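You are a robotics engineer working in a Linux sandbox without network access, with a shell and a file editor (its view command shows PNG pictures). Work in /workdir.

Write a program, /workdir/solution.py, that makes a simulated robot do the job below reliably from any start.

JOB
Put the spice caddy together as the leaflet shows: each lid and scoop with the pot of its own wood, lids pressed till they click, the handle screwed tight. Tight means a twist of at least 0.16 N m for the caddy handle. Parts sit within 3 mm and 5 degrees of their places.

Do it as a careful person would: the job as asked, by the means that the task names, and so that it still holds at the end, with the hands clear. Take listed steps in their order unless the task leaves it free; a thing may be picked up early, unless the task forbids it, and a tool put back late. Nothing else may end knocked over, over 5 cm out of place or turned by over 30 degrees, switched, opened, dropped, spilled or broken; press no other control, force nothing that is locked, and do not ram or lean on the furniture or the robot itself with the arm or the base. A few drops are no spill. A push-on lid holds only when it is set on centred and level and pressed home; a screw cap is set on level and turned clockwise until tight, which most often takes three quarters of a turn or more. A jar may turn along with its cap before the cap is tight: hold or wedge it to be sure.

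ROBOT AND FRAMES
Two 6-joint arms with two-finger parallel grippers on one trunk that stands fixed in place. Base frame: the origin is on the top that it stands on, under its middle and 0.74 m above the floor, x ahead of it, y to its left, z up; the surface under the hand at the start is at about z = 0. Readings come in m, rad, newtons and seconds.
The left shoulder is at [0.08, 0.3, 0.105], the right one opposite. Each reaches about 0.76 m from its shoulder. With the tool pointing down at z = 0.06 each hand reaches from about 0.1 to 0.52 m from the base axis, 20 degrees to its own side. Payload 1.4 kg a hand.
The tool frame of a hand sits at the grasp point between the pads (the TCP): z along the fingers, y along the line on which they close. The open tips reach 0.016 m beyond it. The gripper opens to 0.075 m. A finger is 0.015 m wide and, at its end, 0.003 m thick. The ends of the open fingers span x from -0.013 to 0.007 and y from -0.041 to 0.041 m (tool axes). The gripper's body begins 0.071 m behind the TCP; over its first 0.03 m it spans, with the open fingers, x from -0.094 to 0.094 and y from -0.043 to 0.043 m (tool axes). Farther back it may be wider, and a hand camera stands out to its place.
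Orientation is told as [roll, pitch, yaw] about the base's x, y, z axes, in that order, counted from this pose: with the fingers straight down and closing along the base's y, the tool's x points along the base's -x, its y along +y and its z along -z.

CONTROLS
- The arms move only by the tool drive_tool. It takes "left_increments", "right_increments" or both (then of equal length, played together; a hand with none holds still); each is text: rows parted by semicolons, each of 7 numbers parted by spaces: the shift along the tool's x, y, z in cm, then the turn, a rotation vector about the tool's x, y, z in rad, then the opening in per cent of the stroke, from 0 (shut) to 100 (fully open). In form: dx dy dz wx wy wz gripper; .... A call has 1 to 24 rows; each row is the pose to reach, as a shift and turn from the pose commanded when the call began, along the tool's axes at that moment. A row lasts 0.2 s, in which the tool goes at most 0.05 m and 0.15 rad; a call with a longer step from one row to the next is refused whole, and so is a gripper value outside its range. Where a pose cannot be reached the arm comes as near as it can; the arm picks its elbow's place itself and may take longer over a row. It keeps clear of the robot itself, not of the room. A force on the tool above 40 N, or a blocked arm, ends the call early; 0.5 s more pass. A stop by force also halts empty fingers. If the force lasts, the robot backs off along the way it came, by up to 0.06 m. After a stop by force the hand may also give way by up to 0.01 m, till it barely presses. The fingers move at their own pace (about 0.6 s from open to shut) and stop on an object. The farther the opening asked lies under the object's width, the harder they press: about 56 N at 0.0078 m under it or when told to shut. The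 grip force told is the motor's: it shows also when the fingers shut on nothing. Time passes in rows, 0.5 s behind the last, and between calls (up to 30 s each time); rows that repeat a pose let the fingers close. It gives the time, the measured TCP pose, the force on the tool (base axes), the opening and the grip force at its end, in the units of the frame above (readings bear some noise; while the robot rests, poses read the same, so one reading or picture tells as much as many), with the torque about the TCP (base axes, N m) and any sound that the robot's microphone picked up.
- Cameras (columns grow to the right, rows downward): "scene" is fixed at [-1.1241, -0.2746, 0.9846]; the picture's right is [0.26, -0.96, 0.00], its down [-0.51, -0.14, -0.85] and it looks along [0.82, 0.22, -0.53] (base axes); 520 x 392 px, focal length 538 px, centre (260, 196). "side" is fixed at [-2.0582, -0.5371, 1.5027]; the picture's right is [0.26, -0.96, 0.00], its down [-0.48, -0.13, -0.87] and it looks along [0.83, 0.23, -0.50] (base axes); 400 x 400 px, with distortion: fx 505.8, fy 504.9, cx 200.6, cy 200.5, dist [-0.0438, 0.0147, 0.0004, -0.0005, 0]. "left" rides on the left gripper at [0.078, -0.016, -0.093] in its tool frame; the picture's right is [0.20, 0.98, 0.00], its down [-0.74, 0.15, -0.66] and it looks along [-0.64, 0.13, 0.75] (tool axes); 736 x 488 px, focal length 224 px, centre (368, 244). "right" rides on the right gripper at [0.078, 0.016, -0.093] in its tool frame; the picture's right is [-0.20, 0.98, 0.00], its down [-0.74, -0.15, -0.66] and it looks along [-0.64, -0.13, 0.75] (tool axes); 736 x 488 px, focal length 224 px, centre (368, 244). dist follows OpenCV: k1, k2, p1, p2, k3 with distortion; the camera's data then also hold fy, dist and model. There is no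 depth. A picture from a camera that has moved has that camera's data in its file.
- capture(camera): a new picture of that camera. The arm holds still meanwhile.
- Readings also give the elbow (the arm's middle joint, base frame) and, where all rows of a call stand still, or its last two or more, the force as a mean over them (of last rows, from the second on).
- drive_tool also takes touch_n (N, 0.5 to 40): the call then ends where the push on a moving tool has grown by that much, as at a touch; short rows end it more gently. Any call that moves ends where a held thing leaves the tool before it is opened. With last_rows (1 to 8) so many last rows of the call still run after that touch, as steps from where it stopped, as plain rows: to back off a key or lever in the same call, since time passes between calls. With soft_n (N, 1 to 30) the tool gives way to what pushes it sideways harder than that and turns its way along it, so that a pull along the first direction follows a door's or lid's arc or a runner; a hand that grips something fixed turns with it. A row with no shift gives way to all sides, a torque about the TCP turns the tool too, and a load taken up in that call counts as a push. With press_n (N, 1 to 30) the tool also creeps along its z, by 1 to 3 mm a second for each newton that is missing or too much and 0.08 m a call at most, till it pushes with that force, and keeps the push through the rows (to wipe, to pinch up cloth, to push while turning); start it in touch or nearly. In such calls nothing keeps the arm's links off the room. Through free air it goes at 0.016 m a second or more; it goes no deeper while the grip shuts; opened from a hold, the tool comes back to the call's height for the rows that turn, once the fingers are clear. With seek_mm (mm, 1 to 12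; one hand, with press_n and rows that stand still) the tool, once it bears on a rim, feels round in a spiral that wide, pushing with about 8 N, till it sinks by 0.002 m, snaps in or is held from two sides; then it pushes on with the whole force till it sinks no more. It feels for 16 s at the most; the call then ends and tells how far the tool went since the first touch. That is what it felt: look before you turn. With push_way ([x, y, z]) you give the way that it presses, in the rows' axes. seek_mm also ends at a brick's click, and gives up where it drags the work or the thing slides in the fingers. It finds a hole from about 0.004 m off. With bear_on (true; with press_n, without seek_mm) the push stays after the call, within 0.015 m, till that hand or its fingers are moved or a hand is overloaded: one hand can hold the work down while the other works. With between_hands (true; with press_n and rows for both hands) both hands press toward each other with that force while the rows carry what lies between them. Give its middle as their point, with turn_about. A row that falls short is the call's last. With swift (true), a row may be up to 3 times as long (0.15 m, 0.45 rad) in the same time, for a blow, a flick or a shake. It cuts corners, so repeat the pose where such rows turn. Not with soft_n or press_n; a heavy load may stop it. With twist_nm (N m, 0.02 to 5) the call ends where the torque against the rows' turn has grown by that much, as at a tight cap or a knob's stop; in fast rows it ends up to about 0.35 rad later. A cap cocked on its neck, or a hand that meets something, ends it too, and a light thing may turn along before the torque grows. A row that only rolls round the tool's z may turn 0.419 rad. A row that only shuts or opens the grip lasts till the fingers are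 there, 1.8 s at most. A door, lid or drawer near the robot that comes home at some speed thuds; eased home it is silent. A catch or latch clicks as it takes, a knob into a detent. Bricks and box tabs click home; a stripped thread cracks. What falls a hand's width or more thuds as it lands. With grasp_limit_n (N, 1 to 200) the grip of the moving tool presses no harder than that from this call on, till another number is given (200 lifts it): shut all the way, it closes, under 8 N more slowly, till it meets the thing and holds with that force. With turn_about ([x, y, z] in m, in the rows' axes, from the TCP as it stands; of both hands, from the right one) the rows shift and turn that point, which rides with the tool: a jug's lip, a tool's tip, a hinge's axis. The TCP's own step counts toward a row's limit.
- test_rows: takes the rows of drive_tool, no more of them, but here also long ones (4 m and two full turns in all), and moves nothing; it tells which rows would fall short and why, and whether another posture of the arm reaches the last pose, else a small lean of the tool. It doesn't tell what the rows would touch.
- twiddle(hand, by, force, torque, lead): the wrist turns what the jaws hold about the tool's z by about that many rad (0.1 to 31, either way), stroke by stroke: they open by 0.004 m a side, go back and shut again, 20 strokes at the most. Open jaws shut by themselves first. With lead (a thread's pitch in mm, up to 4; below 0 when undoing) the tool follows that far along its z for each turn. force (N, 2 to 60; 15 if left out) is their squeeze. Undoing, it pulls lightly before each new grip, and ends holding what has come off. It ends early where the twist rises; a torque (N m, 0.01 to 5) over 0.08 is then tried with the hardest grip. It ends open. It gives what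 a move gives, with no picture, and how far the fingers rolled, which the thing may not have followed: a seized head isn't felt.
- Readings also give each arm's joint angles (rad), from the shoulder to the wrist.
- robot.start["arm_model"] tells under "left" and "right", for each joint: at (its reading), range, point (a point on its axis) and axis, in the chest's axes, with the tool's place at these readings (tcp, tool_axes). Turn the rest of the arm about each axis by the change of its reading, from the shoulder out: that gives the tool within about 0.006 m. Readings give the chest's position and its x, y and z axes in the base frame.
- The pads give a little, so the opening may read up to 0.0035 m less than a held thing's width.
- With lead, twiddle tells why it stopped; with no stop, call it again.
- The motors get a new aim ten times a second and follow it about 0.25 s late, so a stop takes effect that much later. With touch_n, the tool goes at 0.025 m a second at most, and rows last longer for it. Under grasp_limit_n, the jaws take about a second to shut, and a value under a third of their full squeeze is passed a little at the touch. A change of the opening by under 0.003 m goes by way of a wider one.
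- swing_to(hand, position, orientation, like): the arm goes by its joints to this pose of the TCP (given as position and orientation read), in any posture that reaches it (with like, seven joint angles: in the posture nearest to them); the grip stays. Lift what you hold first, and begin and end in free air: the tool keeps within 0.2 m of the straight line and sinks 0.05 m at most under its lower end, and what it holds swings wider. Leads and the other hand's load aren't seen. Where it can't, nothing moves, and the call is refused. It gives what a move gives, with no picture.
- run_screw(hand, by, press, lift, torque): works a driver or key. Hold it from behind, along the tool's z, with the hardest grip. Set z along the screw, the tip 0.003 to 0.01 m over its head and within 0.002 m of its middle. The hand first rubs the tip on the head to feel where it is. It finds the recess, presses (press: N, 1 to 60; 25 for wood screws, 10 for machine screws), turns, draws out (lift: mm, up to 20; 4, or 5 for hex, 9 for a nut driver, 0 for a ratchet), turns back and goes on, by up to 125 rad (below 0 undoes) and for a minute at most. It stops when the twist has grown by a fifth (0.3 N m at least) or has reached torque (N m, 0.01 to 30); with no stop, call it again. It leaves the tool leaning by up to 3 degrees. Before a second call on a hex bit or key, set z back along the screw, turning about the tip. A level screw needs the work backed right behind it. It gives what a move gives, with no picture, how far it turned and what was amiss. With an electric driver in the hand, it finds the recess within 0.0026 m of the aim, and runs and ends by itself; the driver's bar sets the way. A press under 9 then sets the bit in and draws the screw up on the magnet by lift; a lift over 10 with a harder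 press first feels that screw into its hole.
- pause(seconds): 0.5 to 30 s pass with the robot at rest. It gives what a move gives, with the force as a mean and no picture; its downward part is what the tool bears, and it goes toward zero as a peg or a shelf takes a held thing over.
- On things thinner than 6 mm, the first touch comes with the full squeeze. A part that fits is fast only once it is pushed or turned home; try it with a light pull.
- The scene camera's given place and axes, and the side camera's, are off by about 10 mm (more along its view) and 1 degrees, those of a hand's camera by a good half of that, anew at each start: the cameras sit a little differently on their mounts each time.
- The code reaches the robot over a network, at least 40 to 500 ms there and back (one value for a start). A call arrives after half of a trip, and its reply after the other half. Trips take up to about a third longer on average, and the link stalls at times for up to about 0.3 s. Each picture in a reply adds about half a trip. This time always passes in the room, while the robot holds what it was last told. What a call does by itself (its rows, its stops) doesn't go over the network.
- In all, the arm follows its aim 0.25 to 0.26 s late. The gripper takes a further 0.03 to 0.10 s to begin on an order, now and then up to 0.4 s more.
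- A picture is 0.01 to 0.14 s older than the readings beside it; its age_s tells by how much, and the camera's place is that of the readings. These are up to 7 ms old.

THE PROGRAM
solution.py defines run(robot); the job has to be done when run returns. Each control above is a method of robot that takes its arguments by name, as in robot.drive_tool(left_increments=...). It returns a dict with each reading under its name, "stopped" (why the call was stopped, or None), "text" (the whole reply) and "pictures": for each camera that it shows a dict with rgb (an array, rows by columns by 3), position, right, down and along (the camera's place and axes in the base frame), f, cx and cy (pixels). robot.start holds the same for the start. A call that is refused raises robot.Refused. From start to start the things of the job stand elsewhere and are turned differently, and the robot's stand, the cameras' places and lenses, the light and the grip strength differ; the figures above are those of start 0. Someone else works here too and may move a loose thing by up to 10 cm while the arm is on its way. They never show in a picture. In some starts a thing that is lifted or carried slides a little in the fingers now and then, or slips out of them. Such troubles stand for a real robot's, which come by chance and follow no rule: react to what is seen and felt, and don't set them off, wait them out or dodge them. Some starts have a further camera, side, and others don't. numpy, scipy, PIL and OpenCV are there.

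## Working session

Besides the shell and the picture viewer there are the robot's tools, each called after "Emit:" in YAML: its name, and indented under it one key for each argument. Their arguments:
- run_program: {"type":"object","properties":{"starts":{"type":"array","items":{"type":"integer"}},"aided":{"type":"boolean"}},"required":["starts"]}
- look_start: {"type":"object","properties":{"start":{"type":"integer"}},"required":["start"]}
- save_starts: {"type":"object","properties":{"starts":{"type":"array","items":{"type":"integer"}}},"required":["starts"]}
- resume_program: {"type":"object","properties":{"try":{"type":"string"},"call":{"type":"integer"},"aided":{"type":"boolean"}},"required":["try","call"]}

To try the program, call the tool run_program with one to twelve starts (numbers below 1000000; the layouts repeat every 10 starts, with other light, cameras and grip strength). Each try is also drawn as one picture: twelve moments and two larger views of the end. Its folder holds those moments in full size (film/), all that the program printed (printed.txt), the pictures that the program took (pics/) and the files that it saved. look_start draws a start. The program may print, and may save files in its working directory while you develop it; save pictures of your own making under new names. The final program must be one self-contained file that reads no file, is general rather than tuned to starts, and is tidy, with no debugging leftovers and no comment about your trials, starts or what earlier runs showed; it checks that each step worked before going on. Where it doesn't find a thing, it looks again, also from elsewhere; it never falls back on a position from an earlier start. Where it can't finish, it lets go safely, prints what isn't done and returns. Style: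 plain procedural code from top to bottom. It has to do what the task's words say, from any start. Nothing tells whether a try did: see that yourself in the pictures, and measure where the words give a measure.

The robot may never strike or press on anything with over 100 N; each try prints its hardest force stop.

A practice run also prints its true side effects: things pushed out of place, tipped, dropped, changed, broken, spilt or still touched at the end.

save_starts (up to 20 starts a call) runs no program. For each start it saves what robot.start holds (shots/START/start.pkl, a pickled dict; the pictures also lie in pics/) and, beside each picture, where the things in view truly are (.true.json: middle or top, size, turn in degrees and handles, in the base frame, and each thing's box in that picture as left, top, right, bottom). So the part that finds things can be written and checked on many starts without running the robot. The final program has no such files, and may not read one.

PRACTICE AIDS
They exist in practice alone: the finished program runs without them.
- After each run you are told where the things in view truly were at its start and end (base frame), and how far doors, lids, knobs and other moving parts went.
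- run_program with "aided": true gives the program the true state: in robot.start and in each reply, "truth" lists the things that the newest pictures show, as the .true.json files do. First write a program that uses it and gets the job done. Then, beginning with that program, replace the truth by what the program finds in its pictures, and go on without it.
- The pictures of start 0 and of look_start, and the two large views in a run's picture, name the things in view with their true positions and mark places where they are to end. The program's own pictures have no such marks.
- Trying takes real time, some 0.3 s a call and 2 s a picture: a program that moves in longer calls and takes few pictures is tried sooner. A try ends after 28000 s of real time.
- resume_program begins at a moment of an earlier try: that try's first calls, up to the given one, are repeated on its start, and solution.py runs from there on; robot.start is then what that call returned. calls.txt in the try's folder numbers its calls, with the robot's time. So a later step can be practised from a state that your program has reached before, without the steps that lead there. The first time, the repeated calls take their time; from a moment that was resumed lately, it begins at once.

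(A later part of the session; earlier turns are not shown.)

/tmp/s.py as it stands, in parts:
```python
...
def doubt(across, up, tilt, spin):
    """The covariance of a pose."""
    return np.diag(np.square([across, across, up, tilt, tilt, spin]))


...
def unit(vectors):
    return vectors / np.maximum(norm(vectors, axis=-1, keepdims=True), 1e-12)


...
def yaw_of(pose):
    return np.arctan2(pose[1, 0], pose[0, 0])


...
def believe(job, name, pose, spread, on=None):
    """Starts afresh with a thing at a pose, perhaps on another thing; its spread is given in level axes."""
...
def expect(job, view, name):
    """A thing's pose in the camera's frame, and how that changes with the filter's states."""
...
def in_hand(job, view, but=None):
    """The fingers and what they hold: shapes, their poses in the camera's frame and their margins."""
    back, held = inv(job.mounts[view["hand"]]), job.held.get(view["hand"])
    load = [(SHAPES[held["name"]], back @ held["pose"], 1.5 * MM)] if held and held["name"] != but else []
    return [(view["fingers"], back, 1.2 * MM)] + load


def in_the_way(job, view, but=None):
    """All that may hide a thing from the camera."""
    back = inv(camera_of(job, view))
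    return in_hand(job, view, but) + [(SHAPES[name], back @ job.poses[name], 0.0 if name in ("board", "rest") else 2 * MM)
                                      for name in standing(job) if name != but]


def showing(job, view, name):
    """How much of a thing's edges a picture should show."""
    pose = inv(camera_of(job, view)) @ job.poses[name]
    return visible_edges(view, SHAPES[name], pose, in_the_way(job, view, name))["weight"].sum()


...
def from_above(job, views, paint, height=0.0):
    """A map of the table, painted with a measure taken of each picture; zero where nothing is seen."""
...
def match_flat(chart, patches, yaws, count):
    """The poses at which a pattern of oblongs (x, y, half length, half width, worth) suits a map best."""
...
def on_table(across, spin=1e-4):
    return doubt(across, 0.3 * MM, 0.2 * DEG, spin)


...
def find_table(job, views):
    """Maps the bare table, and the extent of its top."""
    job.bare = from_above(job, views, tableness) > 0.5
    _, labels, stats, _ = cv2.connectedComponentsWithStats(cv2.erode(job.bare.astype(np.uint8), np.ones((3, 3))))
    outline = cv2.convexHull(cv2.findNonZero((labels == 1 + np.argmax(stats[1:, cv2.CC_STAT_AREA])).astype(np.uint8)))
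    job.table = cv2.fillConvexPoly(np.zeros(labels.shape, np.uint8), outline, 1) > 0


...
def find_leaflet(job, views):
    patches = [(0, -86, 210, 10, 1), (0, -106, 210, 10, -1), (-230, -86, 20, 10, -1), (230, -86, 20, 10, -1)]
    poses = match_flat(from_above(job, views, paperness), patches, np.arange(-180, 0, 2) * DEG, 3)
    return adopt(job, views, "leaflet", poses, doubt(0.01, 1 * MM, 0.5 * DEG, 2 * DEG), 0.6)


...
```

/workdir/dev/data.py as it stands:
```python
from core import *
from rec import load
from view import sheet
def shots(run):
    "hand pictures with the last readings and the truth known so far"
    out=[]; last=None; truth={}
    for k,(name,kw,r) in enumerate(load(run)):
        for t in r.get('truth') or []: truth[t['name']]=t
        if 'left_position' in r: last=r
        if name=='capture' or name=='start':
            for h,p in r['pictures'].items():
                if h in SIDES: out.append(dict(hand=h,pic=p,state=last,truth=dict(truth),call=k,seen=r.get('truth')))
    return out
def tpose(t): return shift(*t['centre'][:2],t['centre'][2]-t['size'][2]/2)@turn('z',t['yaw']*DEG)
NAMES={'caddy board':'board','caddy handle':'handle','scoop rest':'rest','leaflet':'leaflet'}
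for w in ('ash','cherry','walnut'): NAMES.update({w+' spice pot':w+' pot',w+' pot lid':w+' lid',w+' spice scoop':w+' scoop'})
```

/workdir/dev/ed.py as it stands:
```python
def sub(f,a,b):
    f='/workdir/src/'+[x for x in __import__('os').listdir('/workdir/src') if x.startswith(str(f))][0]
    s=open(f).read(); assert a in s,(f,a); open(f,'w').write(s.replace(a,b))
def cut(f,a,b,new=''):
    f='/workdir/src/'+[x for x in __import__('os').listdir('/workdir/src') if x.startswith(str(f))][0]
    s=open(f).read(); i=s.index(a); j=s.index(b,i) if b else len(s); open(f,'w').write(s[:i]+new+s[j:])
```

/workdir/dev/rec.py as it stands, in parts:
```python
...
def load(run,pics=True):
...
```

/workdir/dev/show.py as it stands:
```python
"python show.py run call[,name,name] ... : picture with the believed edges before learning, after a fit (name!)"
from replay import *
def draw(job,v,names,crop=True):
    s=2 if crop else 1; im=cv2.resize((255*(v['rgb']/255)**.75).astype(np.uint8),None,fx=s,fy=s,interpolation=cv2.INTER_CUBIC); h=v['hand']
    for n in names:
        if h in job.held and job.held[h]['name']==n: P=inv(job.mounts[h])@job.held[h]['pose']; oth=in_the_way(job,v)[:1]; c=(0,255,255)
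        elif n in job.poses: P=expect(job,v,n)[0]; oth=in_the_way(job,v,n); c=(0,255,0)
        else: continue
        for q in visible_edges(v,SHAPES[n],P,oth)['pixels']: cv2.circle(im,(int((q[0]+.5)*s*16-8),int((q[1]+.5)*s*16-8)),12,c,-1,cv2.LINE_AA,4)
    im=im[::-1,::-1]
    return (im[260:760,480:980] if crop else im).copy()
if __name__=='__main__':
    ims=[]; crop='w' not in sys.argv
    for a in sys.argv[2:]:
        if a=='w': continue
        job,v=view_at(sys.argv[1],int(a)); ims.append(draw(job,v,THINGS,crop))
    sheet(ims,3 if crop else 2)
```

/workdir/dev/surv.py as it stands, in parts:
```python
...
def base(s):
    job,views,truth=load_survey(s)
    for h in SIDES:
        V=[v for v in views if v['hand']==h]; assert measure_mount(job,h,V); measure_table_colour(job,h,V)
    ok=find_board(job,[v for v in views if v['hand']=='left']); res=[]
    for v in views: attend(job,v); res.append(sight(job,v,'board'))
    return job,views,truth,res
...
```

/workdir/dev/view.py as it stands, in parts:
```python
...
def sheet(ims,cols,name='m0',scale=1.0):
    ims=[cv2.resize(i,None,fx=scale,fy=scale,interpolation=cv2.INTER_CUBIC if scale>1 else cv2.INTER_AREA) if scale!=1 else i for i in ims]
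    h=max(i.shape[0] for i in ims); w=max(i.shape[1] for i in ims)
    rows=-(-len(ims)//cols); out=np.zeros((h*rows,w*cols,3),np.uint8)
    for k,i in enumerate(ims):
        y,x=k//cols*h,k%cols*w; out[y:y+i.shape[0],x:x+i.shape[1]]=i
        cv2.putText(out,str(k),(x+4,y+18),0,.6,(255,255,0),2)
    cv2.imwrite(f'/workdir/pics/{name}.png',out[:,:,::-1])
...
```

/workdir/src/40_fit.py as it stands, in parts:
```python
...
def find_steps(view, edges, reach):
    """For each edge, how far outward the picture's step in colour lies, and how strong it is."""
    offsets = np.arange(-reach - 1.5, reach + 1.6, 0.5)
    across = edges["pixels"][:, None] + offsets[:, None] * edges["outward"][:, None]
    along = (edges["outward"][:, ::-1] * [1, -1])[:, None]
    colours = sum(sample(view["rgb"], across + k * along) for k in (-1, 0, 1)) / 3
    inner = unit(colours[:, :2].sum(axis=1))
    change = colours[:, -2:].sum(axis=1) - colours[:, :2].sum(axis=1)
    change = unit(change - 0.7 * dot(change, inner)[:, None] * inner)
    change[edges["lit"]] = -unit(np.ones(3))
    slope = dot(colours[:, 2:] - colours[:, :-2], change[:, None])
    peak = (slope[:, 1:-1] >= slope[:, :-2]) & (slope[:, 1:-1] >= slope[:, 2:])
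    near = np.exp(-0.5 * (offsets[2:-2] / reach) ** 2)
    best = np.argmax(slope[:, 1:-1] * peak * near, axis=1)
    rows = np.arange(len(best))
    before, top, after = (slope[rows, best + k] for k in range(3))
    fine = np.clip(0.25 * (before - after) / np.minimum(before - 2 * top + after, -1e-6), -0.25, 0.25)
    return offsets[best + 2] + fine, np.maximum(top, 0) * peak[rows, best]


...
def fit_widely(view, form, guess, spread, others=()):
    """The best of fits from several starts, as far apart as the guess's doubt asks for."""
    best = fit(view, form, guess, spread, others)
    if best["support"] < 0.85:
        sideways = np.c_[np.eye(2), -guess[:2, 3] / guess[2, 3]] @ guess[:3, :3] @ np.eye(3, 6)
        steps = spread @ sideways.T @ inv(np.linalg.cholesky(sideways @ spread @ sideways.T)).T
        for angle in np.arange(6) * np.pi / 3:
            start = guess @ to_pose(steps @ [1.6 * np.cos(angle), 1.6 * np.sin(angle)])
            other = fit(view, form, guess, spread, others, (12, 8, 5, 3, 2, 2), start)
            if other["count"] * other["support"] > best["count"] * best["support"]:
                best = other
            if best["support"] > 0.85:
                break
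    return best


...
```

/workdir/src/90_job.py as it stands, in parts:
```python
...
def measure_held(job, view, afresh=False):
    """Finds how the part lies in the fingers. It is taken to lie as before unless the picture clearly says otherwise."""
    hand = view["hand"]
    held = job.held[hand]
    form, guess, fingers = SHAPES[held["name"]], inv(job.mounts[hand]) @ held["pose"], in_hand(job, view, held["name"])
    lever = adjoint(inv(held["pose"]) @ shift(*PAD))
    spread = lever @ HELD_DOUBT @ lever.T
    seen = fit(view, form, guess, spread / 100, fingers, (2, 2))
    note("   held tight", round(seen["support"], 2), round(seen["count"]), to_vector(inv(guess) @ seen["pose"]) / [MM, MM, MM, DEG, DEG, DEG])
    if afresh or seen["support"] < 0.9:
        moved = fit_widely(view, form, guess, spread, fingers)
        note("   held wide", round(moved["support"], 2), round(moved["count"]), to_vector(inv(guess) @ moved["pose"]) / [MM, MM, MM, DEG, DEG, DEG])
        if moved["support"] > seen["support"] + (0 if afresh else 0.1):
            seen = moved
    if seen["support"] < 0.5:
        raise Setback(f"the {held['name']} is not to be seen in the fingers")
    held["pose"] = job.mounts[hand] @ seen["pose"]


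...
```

View /workdir/pics/m0.png

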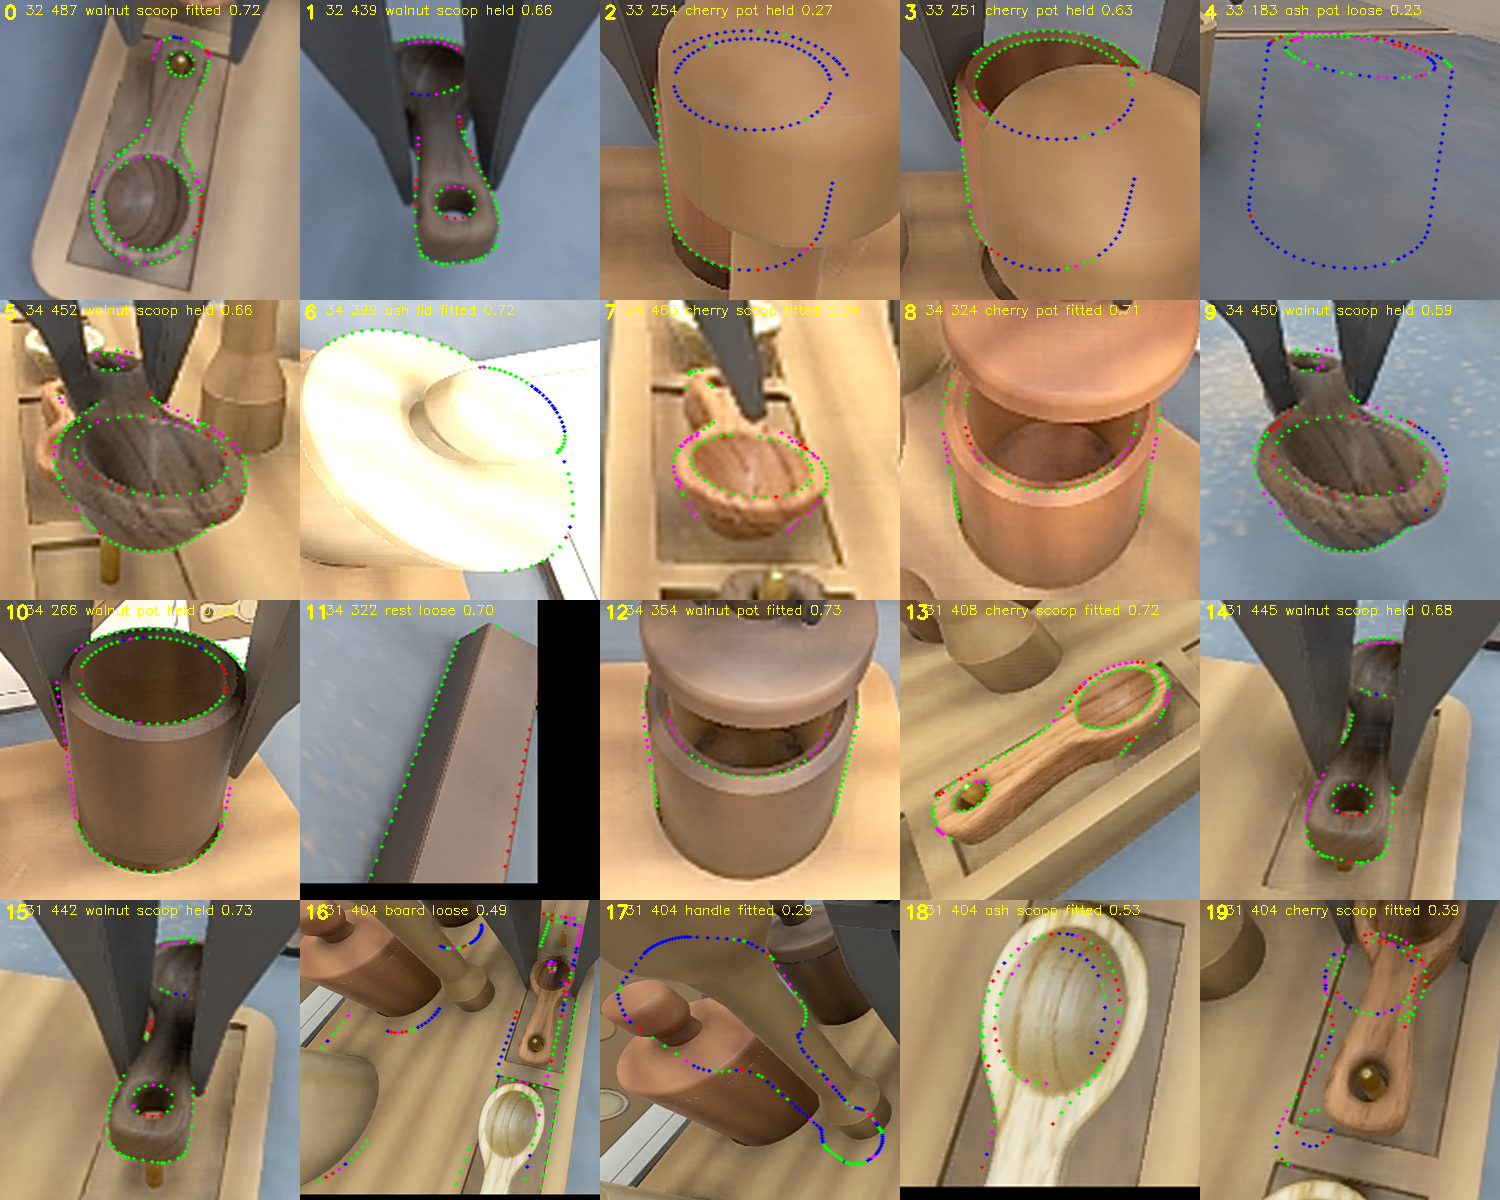

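```bash
cd /workdir/dev; python - <<'EOF'
from ed import *
sub(40,"change = unit(change - 0.7 * dot(change, inner)[:, None] * inner)","shading = 0.95 if reach > 2 else 0.75  # a step in brightness alone may be mere shading\n    change = unit(change - shading * dot(change, inner)[:, None] * inner)")
sub(90,"fingers = SHAPES[held[\"name\"]], inv(job.mounts[hand]) @ held[\"pose\"], in_hand(job, view, held[\"name\"])","others = SHAPES[held[\"name\"]], inv(job.mounts[hand]) @ held[\"pose\"], in_the_way(job, view, held[\"name\"])")
sub(90,"spread / 100, fingers,","spread / 100, others,")
sub(90,"guess, spread, fingers)","guess, spread, others)")
EOF
cd ..; awk '$1>=186 && $1<=222' runs/021_start33/notes.txt | grep -v "blob\|travel" | cut -c1-150 | grep -v "see [^b]"
```

```text
186 found ash pot 0.83 0.31
186 plan ash pot left 10 direct 7.1 7.1 2.3 0.2
187 drive l 7  miss [-3.5 -0.8  5.9] F [-1.5, -1.2, 1.1] 0.075  
189 drive l 10  miss [-0.8 -0.5 -2.1] F [-6.2, -1.7, -0.9] 0.075  
190 drive l 7  miss [-0.2  0.6  0.8] F [-5.6, -1.5, -1.0] 0.075  
192 drive l 6  miss [ 0.3  0.8 -0.4] F [-4.3, -0.7, -0.3] 0.075  
193 drive l 5  miss [ 0.5  0.2 -0.2] F [-3.4, -1.2, -0.6] 0.075  
193 at grasp [-0.1 -0.   0.5 -0.5 -0.1 -0.2]
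194 drive l 1  miss [1.4 0.2 0.9] F [-1.6, -0.1, 0.5] 0.0549  
194 gripped ash pot 0.0549 0.056 55.8
195 drive l 5  miss [ -1.   -0.8 -13.4] F [5.2, 0.8, -0.4] 0.0549  
195 lift [5.55, 0.87, -0.63]
196 drive l 6  miss [0.8 1.  2.7] F [5.5, 0.3, 0.4] 0.0549  
197    held tight 0.91 66 [ 0.1 -0.   0.2 -0.1  0.1  0. ]
197    held wide 0.9 66 [ 0.1 -0.3  0.1 -0.7  0.7  0.5]
198 drive l 11  miss [-0.1  1.   3.1] F [2.5, 0.1, 0.1] 0.0549  
199    see board 0.91 251 0.9 [ 2.6  1.2 -1.5 -0.1 -0.1 -0.2]
199    held tight 0.96 70 [-0.1 -0.  -0.  -0.   0.1  0. ]
200 drive l 9  miss [-0.4 -0.7  1.6] F [0.4, 0.4, 0.1] 0.0549  
201 drive l 5  miss [-0.4 -0.5 -0.7] F [0.6, -0.1, 1.1] 0.0549  
201 line up [ 0.2 -0.8 19.3 -0.1 -0.  -0.7]
202    see board 0.89 221 0.5 [-0.5  0.5  0.1 -0.  -0.   0.1]
202    held tight 0.89 65 [-0.1 -0.  -0.  -0.   0.1  0. ]
202    held wide 0.81 60 [-0.6 -0.5 -0.1 -0.4  0.3 -0.3]
203 drive l 6  miss [-0.7 -0.9  0.3] F [-0.3, 0.9, 0.6] 0.0549  
204 drive l 6  miss [0.5 0.  0.2] F [-0.2, 0.7, 1.2] 0.0549  
204 line up [ 0.5  0.4 11.2  0.2 -0.1 -0.2]
205 drive l 6  miss [6.  0.1 9.5] F [-2.1, 0.8, 3.5] 0.0549  
205 lowered [ 5.6  4.2  6.9  1.  -1.7 -0. ]
205 SETBACK the ash pot did not go into its place
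206 drive l 2  miss [ 0.1 -0.1  0.6] F [-0.6, -0.9, -0.3] 0.0549  
207 drive l 5  miss [-0.4 -0.5 -4.8] F [-0.1, -0.3, -1.7] 0.0549  
207 STEP ash pot
208 drive l 3  miss [ 2.1 -0.   7. ] F [0.7, 0.2, 1.5] 0.0549  
209    see board 0.92 248 0.7 [-0.1  0.1 -0.4 -0.1  0.1  0. ]
209    held tight 0.95 69 [-0.1 -0.  -0.  -0.   0.1  0. ]
210 drive l 7  miss [-1.2 -0.2 -2.6] F [-0.7, -0.1, 0.3] 0.0549  
211 drive l 6  miss [-0.4  0.1  0.6] F [-0.1, 0.7, 1.0] 0.0549  
211 line up [-0.4 -0.3 20.6 -0.2 -0.   0.4]
212    see board 0.88 220 0.4 [ 0.3 -0.1 -0.   0.1 -0.1 -0. ]
212    held tight 0.92 67 [-0.1 -0.  -0.  -0.   0.   0. ]
213 drive l 6  miss [ 0.2  0.3 -0.4] F [-0.3, 0.4, 1.4] 0.0549  
214 drive l 5  miss [-0.5  0.3  0.1] F [-0.1, -0.3, 1.5] 0.0549  
214 line up [-0.7 -0.  11.1  0.1  0.2  0.4]
215 drive l 6  miss [-0.9  1.   3. ] F [-3.0, 0.8, 5.1] 0.0549  
215 lowered [-1.3  0.2 -0.  -0.  -0.2  0.4]
216 drive l 2  miss [0.1 0.4 0.3] F [0.4, 0.4, 1.3] 0.0549  
217 drive l 1  miss [-0.  -0.4 -0. ] F [-0.5, -0.3, -0.5] 0.0627  
218 drive l 5  miss [ 0.7 -0.7 -1.4] F [0.0, 0.1, -1.3] 0.0627  
218 lift [-0.64, 0.19, -1.56]
219 drive l 5  miss [ 0.4  0.5 -1. ] F [-0.9, 0.0, -1.4] 0.0627  
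220    see board 0.88 158 1.0 [-0.9  0.7  0.4 -0.  -0.   0.1]
220 placed ash pot [ 0.1 -0.2 -0.1 -1.1  0.6  0. ]
220 STEP cherry pot
220 plan cherry pot left 10 [38. 40.] 19.2 16.1 2.8 7.3
221 drive l 12  miss [-0.6 -0.1  8.8] F [-6.5, 1.6, -1.2] 0.071  
```

```bash
cd /workdir; awk '$1>=330 && $1<=342' runs/021_start33/notes.txt | grep -v "blob\|travel" | cut -c1-150 | grep -v "see [^bc]"; echo;  awk '$1>=262 && $1<=285' runs/021_start34/notes.txt | grep -v "blob\|travel" | cut -c1-150 | grep -v "see [^b]"; grep -h "lowered" runs/021*/notes.txt | cut -c1-70 | paste - - 
```

```text
330 drive l 5  miss [-1.1 -0.   0.1] F [-0.5, -0.8, -1.9] 0.0174  
331    held tight 1.0 46 [-0.1  0.1  0.1  0.2  0.1  0. ]
331    held wide 1.0 48 [-0.3  0.6  0.6  0.6  0.2  0. ]
333 drive l 27  miss [ 1.7 -0.5 -1.2] F [2.5, 0.1, 0.5] 0.0177  
334    see board 0.96 213 0.7 [ 0.6  1.  -0.6  0.2  0.3 -0.1]
334    see cherry scoop 0.93 59 1.2 [-0.   0.5 -0.7  0.1  0.1  0.3]
334    held tight 0.79 38 [ 0.  -0.  -0.1 -0.  -0.1 -0. ]
334    held wide 0.86 40 [ 0.2 -0.  -0.5  0.  -0.9  0. ]
335 drive l 6  miss [-0.3  0.1 -0.9] F [3.4, 0.4, 0.5] 0.0177  
336 drive l 6  miss [ 0.  -0.1  1.2] F [4.1, 0.1, 1.3] 0.0177  
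336 line up [ 0.  -0.2 19.8 -0.1  0.9 -0.3]
337    see board 0.97 202 0.6 [ 0.1  0.2 -0.2 -0.1  0.1 -0.1]
337    see cherry scoop 1.0 56 0.5 [ 0.1  0.2  0.1 -0.   0.1  0.1]
337    held tight 0.9 42 [ 0.1 -0.  -0.1 -0.  -0.1 -0. ]
337    held wide 0.98 46 [ 0.3  0.1 -0.5  0.   0.1 -0. ]
338 drive l 6  miss [-0.4  0.4  0.3] F [2.2, 0.3, 0.1] 0.0177  
339 drive l 5  miss [-0.  -0.3  0.4] F [1.3, 0.4, 0.2] 0.0177  
339 line up [-0.5  0.1 10.  -0.3  0.6  0.2]
340 drive l 5  miss [0.9 0.8 5.6] F [0.6, -0.4, 1.4] 0.0177  
340 lowered [ 0.4 -1.4  5.7 -0.6  0.1  0.2]
340 SETBACK the cherry lid did not go into its place
341 drive l 2  miss [-0.3 -0.1  1.2] F [2.6, 0.2, 0.9] 0.0177  
342 drive l 5  miss [-0.1 -0.6 -1.7] F [-6.2, -0.7, -3.4] 0.0177  

262    see board 1.0 44 0.2 [-0.1  0.   0.  -0.   0.  -0. ]
262    held tight 0.77 98 [-0.1 -0.   0.  -0.   0.   0. ]
262    held wide 0.9 115 [-2.1 -0.4  0.9 -0.1  1.2 -0.7]
263 drive l 6  miss [-0.4  0.1 -1.7] F [2.5, -1.4, -0.6] 0.0444  
264 drive l 5  miss [ 1.1 -0.4  2.3] F [2.7, -1.3, 1.5] 0.0444  
265 drive l 5  miss [-1.5  0.1 -0.7] F [2.1, -1.5, 0.3] 0.0444  
265 line up [-1.3 -0.6 10.3 -0.4 -0.5 -0.2]
266    see board 1.0 32 0.5 [-0.1  0.1 -0.   0.   0.1  0. ]
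266    held tight 0.71 91 [ 0.2 -0.  -0.  -0.  -0.1  0. ]
266    held wide 0.76 97 [-1.6 -0.5  0.8 -0.2  0.8 -0.7]
267 drive l 5  miss [ 0.2  0.1 -3.3] F [0.5, 0.3, -1.1] 0.0444  
268 drive l 4  miss [-0.2  0.1  0.1] F [-0.4, 0.0, -2.1] 0.0444  
269 drive l 4  miss [ 0.  -0.4  3. ] F [1.2, -0.2, -0.1] 0.0444  
269 line up [ 0.5 -0.2 13.5 -0.3 -1.2 -0.2]
270 drive l 7  miss [ 0.9 -0.9 11.4] F [-0.6, -0.4, 3.0] 0.0444  
270 lowered [ 2.  -0.5  8.4 -0.1 -1.3  0. ]
270 SETBACK the walnut pot did not go into its place
271 drive l 2  miss [0.3 0.7 1. ] F [-0.1, 1.2, -0.4] 0.0444  
272 drive l 5  miss [ 0.4 -0.7 -0.6] F [-1.4, -0.5, -1.7] 0.0444  
272 STEP walnut pot
273 drive l 3  miss [ 0.1 -0.7  4.1] F [1.8, 0.7, 0.9] 0.0444  
274    see board 1.0 60 0.4 [ 0.1 -0.1  0.1 -0.  -0.   0. ]
274    held tight 0.86 109 [ 0.9  0.1 -0.2  0.  -0.7 -0. ]
274    held wide 0.98 124 [ 2.   0.5 -0.8  0.2 -1.1 -0.1]
275 drive l 6  miss [0.  0.5 0.1] F [-0.2, 0.1, -0.2] 0.0444  
276 drive l 5  miss [-0.3  0.2  1.9] F [0.1, 0.7, 0.8] 0.0444  
276 line up [-0.3  0.1 21.9 -0.1  0.1  0. ]
277    see board 1.0 57 0.3 [-0.  0.  0.  0.  0. -0.]
277    held tight 0.95 121 [-0. -0. -0. -0.  0. -0.]
278 drive l 6  miss [ 0.6 -0.2  0.3] F [0.2, 1.0, 1.8] 0.0444  
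279 drive l 5  miss [-0.1 -0.1 -0.7] F [0.0, -0.6, 0.2] 0.0444  
279 line up [-0.  -0.1 10.3  0.2 -0.   0. ]
280 drive l 6  miss [0.6 0.3 2.8] F [-0.2, -0.3, 4.6] 0.0444  
280 lowered [ 0.3  0.5 -0.2  0.   0.1  0.3]
281 drive l 2  miss [-0.2 -0.5  0.3] F [-1.8, 1.3, -0.3] 0.0444  
282 drive l 1  miss [-0.1  0.1  0.1] F [-1.9, 1.7, 0.4] 0.0524  
283 drive l 5  miss [ 0.3  0.1 -1.9] F [-1.0, 1.1, -1.5] 0.0524  
283 lift [-0.44, 0.28, -1.11]
284 drive l 5  miss [-0.8  0.9 -3.7] F [0.3, -1.4, -1.7] 0.0524  
285    see board 1.0 38 0.5 [ 0.1 -0.   0.1  0.  -0.  -0.1]
285 placed walnut pot [ 0.4 -0.2 -0.3  0.1  0.2 -0. ]
285 STEP ash lid
285 plan ash lid left 8 direct 3.9 3.9 0.1 0.5
44 lowered [ 0.8  0.9  4.5  0.3 -0.2  0.4]	196 lowered [-0.9 -0.5 -0.5  0.2 -0.   0.1]
220 lowered [ 0.8  0.2 -0.9  0.2 -0.3  0. ]	244 lowered [ 0.3  0.  -0.1  0.1 -0.4  0.2]
269 lowered [ 0.1 -0.8  2.2 -0.4 -0.3  0.1]	296 lowered [ 0.3  0.1  1.8 -0.3 -0.3 -0.2]
323 lowered [ 0.2  0.2  2.  -0.1 -0.2  0.1]	344 lowered [-0.5  0.5 -1.3 -0.1  0.2 -0. ]
369 lowered [ 0.4  0.4 -0.8  0.   0.1 -0.2]	389 lowered [-1.4  0.7  0.2  0.2  0.2 -0. ]
422 lowered [-0.5  0.5  0.2  0.1 -0.3 -0.1]	443 lowered [ 0.2 -0.6  2.7 -0.4 -0.3  0.2]
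482 lowered [ 0.1  1.7  1.7  0.5 -0.5 -0.1]	44 lowered [ 0.   1.5  5.4  0.5 -0.2  0.2]
205 lowered [ 5.6  4.2  6.9  1.  -1.7 -0. ]	215 lowered [-1.3  0.2 -0.  -0.  -0.2  0.4]
234 lowered [ 3.6 -1.4  0.4 -0.3 -1.  -0. ]	264 lowered [-0.6  0.1 -0.7 -0.   0.   0.6]
288 lowered [ 0.5  0.3  1.   0.1 -0.2  0.4]	313 lowered [-0.9 -1.   3.  -0.3  0.3  0. ]
340 lowered [ 0.4 -1.4  5.7 -0.6  0.1  0.2]	345 lowered [-0.7  1.  -0.3  0.   0.2  0. ]
44 lowered [ 1.1  1.6  5.2  0.3 -0.2 -0.3]	196 lowered [ 0.6  1.1  1.5  0.3 -0.4  0.4]
215 lowered [ 0.5  0.4  0.6 -0.  -0.4  0.2]	238 lowered [ 1.1  0.5 -0.2  0.  -0.1 -0.3]
270 lowered [ 2.  -0.5  8.4 -0.1 -1.3  0. ]	280 lowered [ 0.3  0.5 -0.2  0.   0.1  0.3]
304 lowered [-0.1 -1.6  2.6 -0.5  0.  -0.4]	330 lowered [ 0.  -0.9  3.1 -0.6  0.1 -0.2]
357 lowered [ 0.3 -0.7  1.3 -0.3 -0.3 -0.5]	380 lowered [ 1.5 -0.6  1.  -0.6 -0.3 -0.1]
405 lowered [-0.4  1.4  0.2  0.6 -0.   0.1]	433 lowered [-0.2  0.1  0.4 -0.1 -0.   0.4]
458 lowered [-0.7 -0.1  0.3  0.4  0.6  0.1]	44 lowered [ 1.   1.5  5.   0.3 -0.4 -0.2]
192 lowered [ 0.6 -0.1 -0.4 -0.2 -0.1 -0.1]	217 lowered [-0.5  0.1 -0.6 -0.1  0.  -0.3]
241 lowered [-0.2  0.  -0.1  0.2  0.2  0.3]	
```

```bash
cd /workdir/dev; export OMP_NUM_THREADS=1 OPENBLAS_NUM_THREADS=1; python - <<'EOF'
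from ed import *
sub(90,"(0 if afresh else 0.1)","(0 if afresh else 0.2)")
sub(90,'if afresh or seen["support"] < 0.9:','if afresh or seen["support"] < 0.8:')
EOF
cat surv2.py rec.py; time python surv2.py 2>&1 | cut -c1-260
```

```text
from surv import *
def full(s,verbose=False):
    job,views,truth,res=base(s); find_table(job,views); ok=[find_leaflet(job,views),find_rest(job,views)]
    for least in (.8,.6): find_parts(job,views,list(PLACES),least)
    tab={n:'' for n in standing(job)}
    for v in views:
        attend(job,v)
        for n in standing(job):
            r=sight(job,v,n); tab[n]+='.' if r is None else '+' if r else '-'
    return job,views,truth,tab
if __name__=='__main__':
  for s in map(int,sys.argv[1:]):
    t0=time.time(); NOTES.clear(); job,views,truth,tab=full(s)
    print(s,*[(job.offsets[h]/DEG).round(1) for h in SIDES],round(time.time()-t0,1),'missing',[n for n in THINGS if n not in job.poses])
    if len(sys.argv)<4:
        print('; '.join(x for x in NOTES if 'see' not in x))
        for n in standing(job):
            if n in truth: print('   %-13s'%n,tab[n],*err(job,truth,n),round(tilt_of(job.poses[n])/DEG),truth[n]['tilt'])
    else: print('    ',' '.join('%.0f'%norm(err(job,truth,n)[0]) for n in standing(job) if n in truth),'|',' '.join(x.split()[-2] for x in NOTES if 'found' in x),'|',' '.join('%d/%d'%(v.count('+'),v.count('-')) for v in tab.values()))
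import pickle,json,numpy as np,cv2
class Rec:
    "dev-only proxy that logs calls and replies"
    def __init__(s,robot):
        s._r=robot; s.start=robot.start; s.Refused=robot.Refused; s.f=open('log.pkl','wb'); s.n=0; s.truth={}; s.put('start',{},robot.start)
    def put(s,name,kw,r):
        r=dict(r)
        for t in r.get('truth') or []: s.truth[t['name']]=t
        if r.get('pictures'): r['pictures']={c:{**p,'rgb':cv2.imencode('.png',p['rgb'],[cv2.IMWRITE_PNG_COMPRESSION,1])[1]} for c,p in r['pictures'].items()}
        pickle.dump((name,kw,r),s.f); s.f.flush()
    def __getattr__(s,name):
        def call(**kw):
            r=getattr(s._r,name)(**kw); s.n+=1; s.put(name,kw,r); return r
        return call
def load(run,pics=True):
    import glob
    f=open(glob.glob(f'/workdir/runs/{run}*')[0]+'/log.pkl','rb'); out=[]
    while True:
        try: name,kw,r=pickle.load(f)
        except (EOFError,pickle.UnpicklingError): return out
        if r.get('pictures') and pics: r['pictures']={c:{**p,'rgb':cv2.imdecode(p['rgb'],1)} for c,p in r['pictures'].items()}
        out.append((name,kw,r))
real	0m1.151s
user	0m0.595s
sys	0m0.088s
```

```bash
cd /workdir/dev; export OMP_NUM_THREADS=1 OPENBLAS_NUM_THREADS=1; cat surv.py; python surv2.py 20 28 2>&1 | cut -c1-700
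```

```text
from data import *
import time,sys
class R: pass
def load_survey(s):
    S=shots(f'006_start{s}'); r=R(); r.start=S[0]['state']; job=new_job(r); views=[]
    for x in S:
        job.reply=x['state']
        if x['state'][x['hand']+'_opening']>.07: views.append(make_view(job,x['hand'],x['pic']))
    truth={NAMES[n]:t for n,t in S[-1]['truth'].items() if n in NAMES}
    return job,views,truth
def err(job,truth,n):
    t=truth[n]; P=job.poses[n]; c=apply(P,[0,0,t['size'][2]/2])
    b=apply(job.poses['board'],[0,0,.017])-truth['board']['centre']; b[2]=0
    return ((c-b-t['centre'])*1000).round(1), round((np.degrees(yaw_of(P))-t['yaw']+180)%360-180,1)
def base(s):
    job,views,truth=load_survey(s)
    for h in SIDES:
        V=[v for v in views if v['hand']==h]; assert measure_mount(job,h,V); measure_table_colour(job,h,V)
    ok=find_board(job,[v for v in views if v['hand']=='left']); res=[]
    for v in views: attend(job,v); res.append(sight(job,v,'board'))
    return job,views,truth,res
if __name__=='__main__':
    ims=[]
    for s in range(20,30):
        t0=time.time(); job,views,truth,res=base(s)
        print(s,''.join({None:'.',True:'+',False:'-'}[r if r is None else bool(r)] for r in res),err(job,truth,'board'),*[(job.offsets[h]/DEG).round(1) for h in SIDES],round(time.time()-t0,1))
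        if s in(20,24,29): ims+=[np.dstack([(127+127*from_above(job,views,p,z)[::-1,::-1]).clip(0,255).astype(np.uint8)]*3) for p,z in((paperness,0),(dark_woodenness,.012),(tableness,0),(woodenness,.012))]
    sheet(ims,4,scale=1.5)
20 [-0.4  0.5 -0.1  1.9 -0.7  1. ] [-0.   0.2 -0.1 -0.8 -0.5  0.4] 56.4 missing ['rest', 'ash scoop', 'walnut scoop']
blob [ 28.8023 -21.1128] 0.24 ash lid 0.79; blob [10.545  40.9358] 0.27 ash scoop 0.12; found walnut lid 0.86 0.28; found walnut pot 0.91 0.28; blob [ 14.4551 -12.9579] 0.29 walnut scoop 0.35; blob [24.7633 -8.1953] 0.29 handle 0.7; blob [ 19.7751 -47.593 ] 0.29 ash scoop 0.34; blob [11.2319  9.8147] 0.29 cherry scoop 0.76; blob [ 13.1344 -13.4351] 0.29 ash scoop 0.38; found cherry lid 0.88 0.3; blob [ 40.445  -16.8779] 0.3 None 0.0; blob [ 28.278  -20.5226] 0.31 ash lid 0.76; blob [15.714  10.6477] 0.31 cherry scoop 0.78; found cherry pot 0.99 0.33; blob [-18.1463  12.0365] 0.36 ash scoop 0.05; found ash lid 1.0 0.36; blob [22.8722  2.3671] 0.37 walnut scoop 0.34; blob [22.1456  0.3345] 0.3
   board         .+.++++..+++ [0.  0.  0.2] 0.3 0 0
   leaflet       ++.++++.++++ [2.2 1.4 4.4] -0.6 0 0
   handle        ...++...+++. [ 7.2  2.9 -0. ] -139.0 0 0
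   ash pot       +..-+...+++. [ 5.   1.4 -0.3] -57.0 0 0
   cherry pot    .+.++.+.+++. [ 4.1  1.5 -0.1] -50.0 0 0
   walnut pot    .+.++.++.+++ [ 1.8  2.1 -0. ] 159.0 0 0
   ash lid       +...-.-...++ [ 0.3 -1.7 -0.3] 40.0 0 0
   cherry lid    ++.+++..+-+. [ 2.3 -0.1  0.2] 145.0 0 0
   walnut lid    ..........+. [-1.7 -0.7 -0.1] -59.0 0 0
   cherry scoop  .....++..+++ [-0.3 -0.6 -0.1] 0.9 0 0
28 [ 0.2  0.4 -0.1 -0.8 -0.1 -0.9] [-0.1  0.2  0.   0.3  0.5 -1. ] 32.1 missing []
found cherry scoop 0.87 0.21; found cherry pot 0.98 0.22; blob [11.8597 41.8168] 0.25 ash scoop 0.11; found ash lid 1.0 0.26; found walnut lid 0.98 0.27; blob [ 24.7667 -10.7112] 0.27 ash scoop 0.21; found walnut scoop 0.83 0.28; blob [ 39.1582 -17.8142] 0.28 None 0.0; blob [ 24.4553 -48.238 ] 0.29 ash scoop 0.22; blob [30.7104 -8.9002] 0.29 ash scoop 0.8; found walnut pot 0.91 0.31; blob [ 22.2463 -10.5158] 0.31 cherry lid 0.8; found cherry lid 0.92 0.33; blob [17.313 -3.908] 0.34 None 0.0; blob [16.619  -1.1154] 0.34 None 0.0; found ash scoop 0.83 0.34; blob [13.2212 -2.2652] 0.35 None 0.0; blob [19.6506  0.5366] 0.36 None 0.0; blob [ 28.3457 -49.0822] 0.37 None 0.0; blob [21.1082 -2.5965]
   board         ++.++++.++++ [ 0.   0.  -0.4] -0.1 0 0
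   leaflet       +..++++.++++ [0.  0.7 4.7] -0.0 0 0
   rest          .....++...++ [-1.9  1.2 -0.1] 179.4 0 0
   handle        .+++..++.+.+ [ 2.7  1.5 -0.1] 124.0 0 0
   ash pot       .+.++.+.-+-. [ 2.3 -0.1 -0.1] 57.0 0 0
   cherry pot    .+.+..++.-.+ [1.2 1.4 0.1] -97.0 0 0
   walnut pot    .+.++.+.+++. [1.6 0.4 0. ] -167.0 0 0
   ash lid       .....+...+-. [-1.3  3.   0.1] 108.0 0 0
   cherry lid    +...---...++ [-1.7  1.1  0.2] 136.0 0 0
   walnut lid    ......+..+.+ [0.8 1.3 0.1] 83.0 0 0
   ash scoop     +...+++..+++ [-1.3 -0.3 -0.1] -0.7 0 0
   cherry scoop  +...--....++ [-1.9 -1.  -0.3] -0.6 0 0
   walnut scoop  .....+....+. [-1.7  0.9 -0.2] -0.4 20 20
```

View /workdir/start0/pics/000_scene.png

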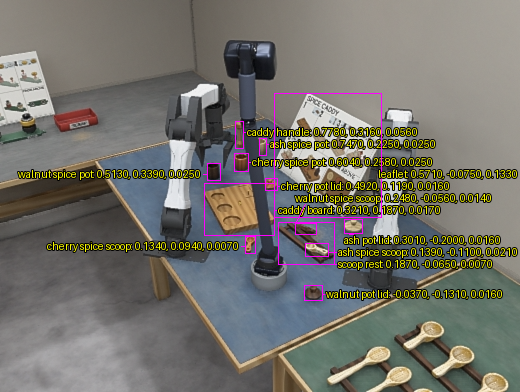

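```bash
cd /workdir/dev; export OMP_NUM_THREADS=1 OPENBLAS_NUM_THREADS=1; cat > t3.py <<'EOF'
from surv import *
from show import draw
job,views,truth,res=base(20); find_table(job,views); find_leaflet(job,views)
chart = np.where(job.table, from_above(job, views, woodenness, 10 * MM), -1).astype(np.float32)
c2 = np.minimum(chart, -from_above(job, views, oakness, 10 * MM))
patches = [(0, y, 105, 7, 2) for y in (-19, 19)] + [(0, 0, 115, 38, -0.7)]
for P in match_flat(c2, patches, np.arange(0, 180, 3) * DEG, 3): print(P[:2,3],yaw_of(P)/DEG)
print(truth['rest'])
believe(job,'rest',tpose(truth['rest']),on_table(.003,.03))
ims=[cv2.resize(np.dstack([(127+127*c[::-1,::-1]).clip(0,255).astype(np.uint8)]*3),(736,488)) for c in (chart,c2)]
for k,v in enumerate(views):
    if showing(job,v,'rest')>30:
        P,sl=expect(job,v,'rest'); s=fit(v,SHAPES['rest'],P,sl@job.doubt@sl.T+SHAPE_DOUBT,in_the_way(job,v,'rest'),(16,12,8,5,3,2,2)); print(k,round(s['support'],2),round(s['count']))
        ims.append(draw(job,v,['rest'],False))
sheet(ims[:6],2)
EOF
python t3.py
```

```text
[0.605 0.7  ] 135.0
[0.645 0.66 ] 135.0
[0.61 0.75] 135.0
{'name': 'scoop rest', 'centre': [0.187, -0.065, 0.007], 'size': [0.21, 0.051, 0.014], 'yaw': -131.0, 'tilt': 0, 'foot_top_z': [0.0, 0.014]}
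4 0.82 122
5 0.85 112
6 0.96 90
9 0.81 51
10 0.8 129
11 0.66 103
```

View /workdir/pics/m0.png

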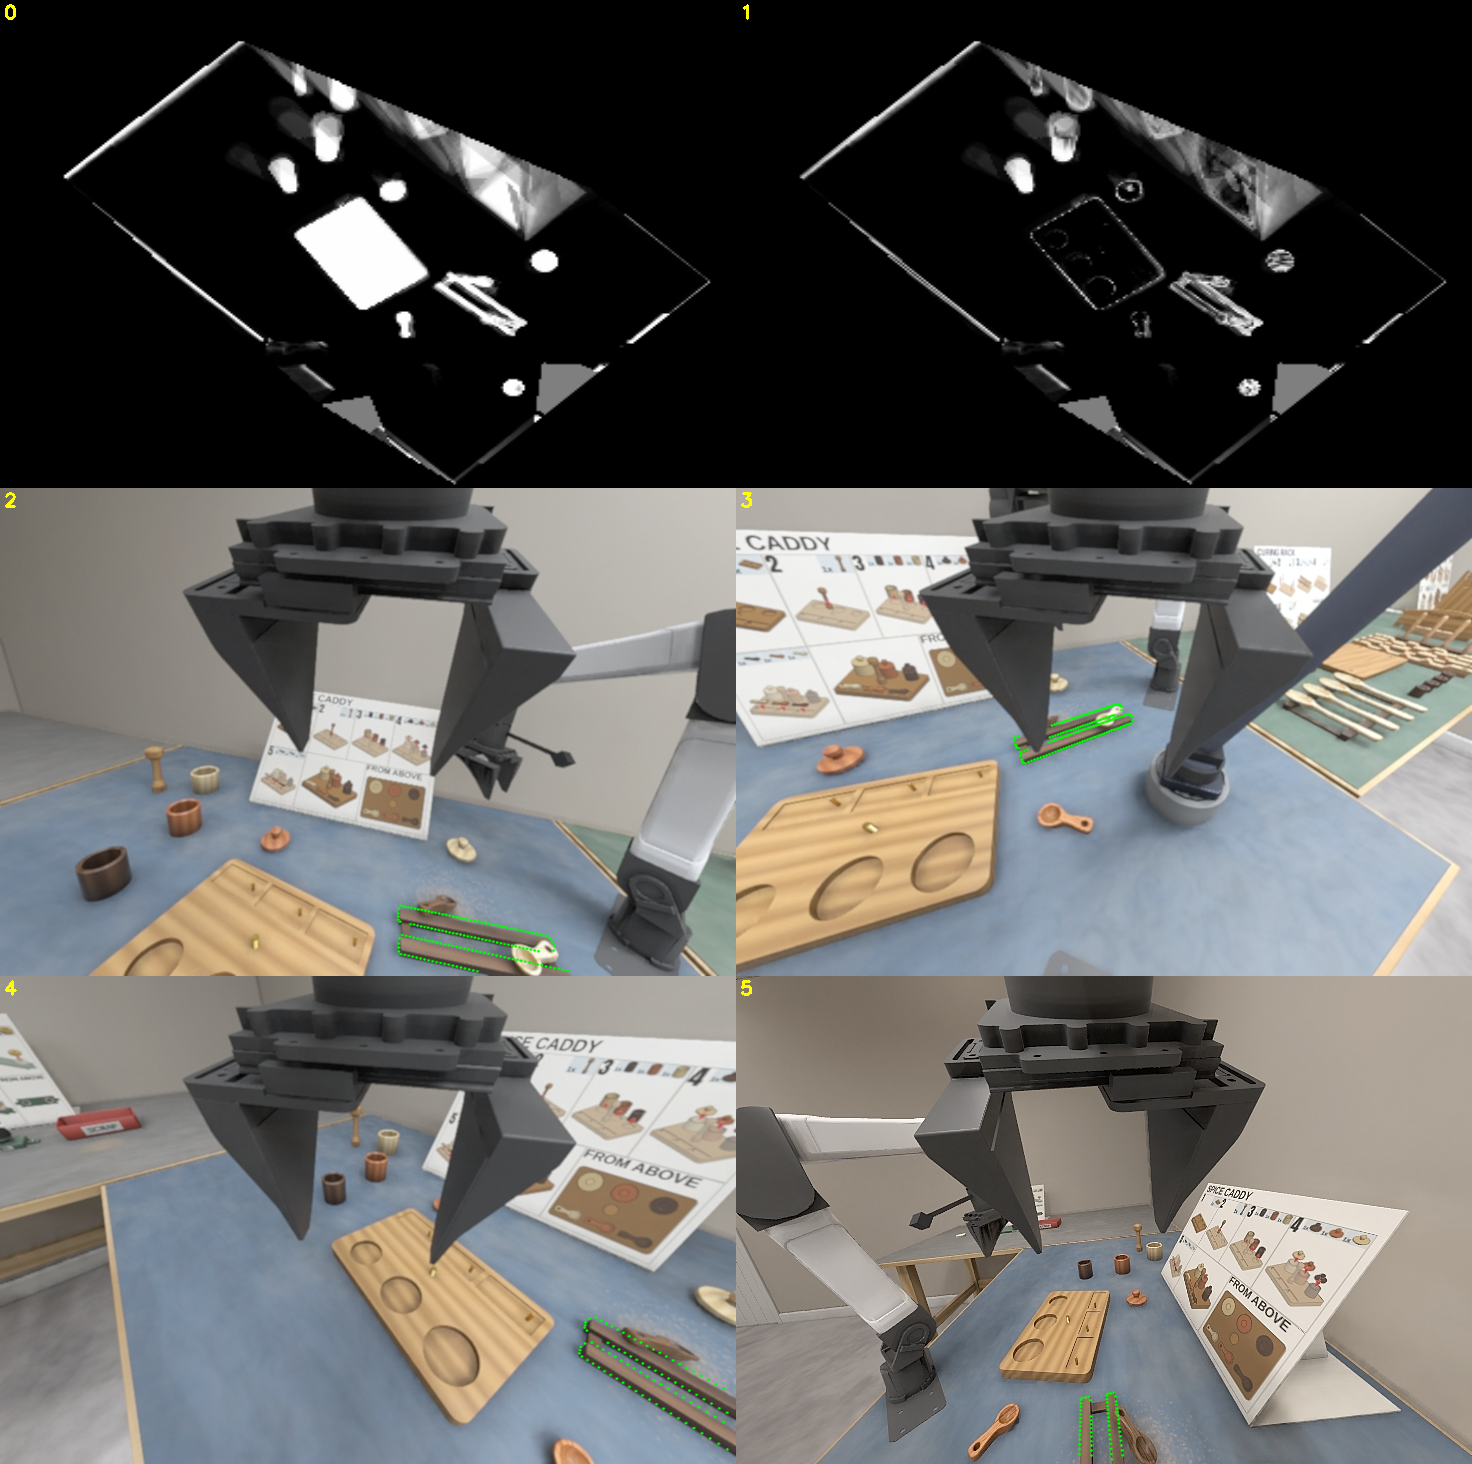

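```bash
cd /workdir; ls runs/021_start32 | grep -v "^ck"; ls runs/021_start32/film | head -20; python - <<'EOF'
import json,glob
for s in range(10):
    T={}
    for f in glob.glob(f'/workdir/shots/{s}/pics/*.true.json')+glob.glob(f'/workdir/shots/{s}/*.true.json'):
        d=json.load(open(f))
        for t in (d if isinstance(d,list) else d.get('things',[])): T[t['name']]=t
    print(s,[(n[:9],t['centre'][2],t['tilt']) for n,t in T.items() if t.get('tilt',0)>1 or 'scoop' in n and t['centre'][2]>.0075])
EOF
```

```text
calls.txt
film
film.png
log.pkl
n0.txt
notes.txt
pics
printed.txt
solution.py
00_0s.png
01_62s.png
02_86s.png
03_126s.png
04_163s.png
05_229s.png
06_286s.png
07_395s.png
08_488s.png
09_686s.png
10_804s.png
11_939s.png
0 [('ash spice', 0.021, 0), ('walnut sp', 0.014, 30)]
1 [('oiled sco', 0.024, 0)]
2 [('oiled sco', 0.024, 0)]
3 []
4 [('oiled sco', 0.024, 0)]
5 [('oiled sco', 0.024, 0)]
6 [('oiled sco', 0.024, 0)]
7 [('oiled sco', 0.024, 0)]
8 [('walnut sp', 0.017, 20)]
9 [('oiled sco', 0.024, 0)]
```

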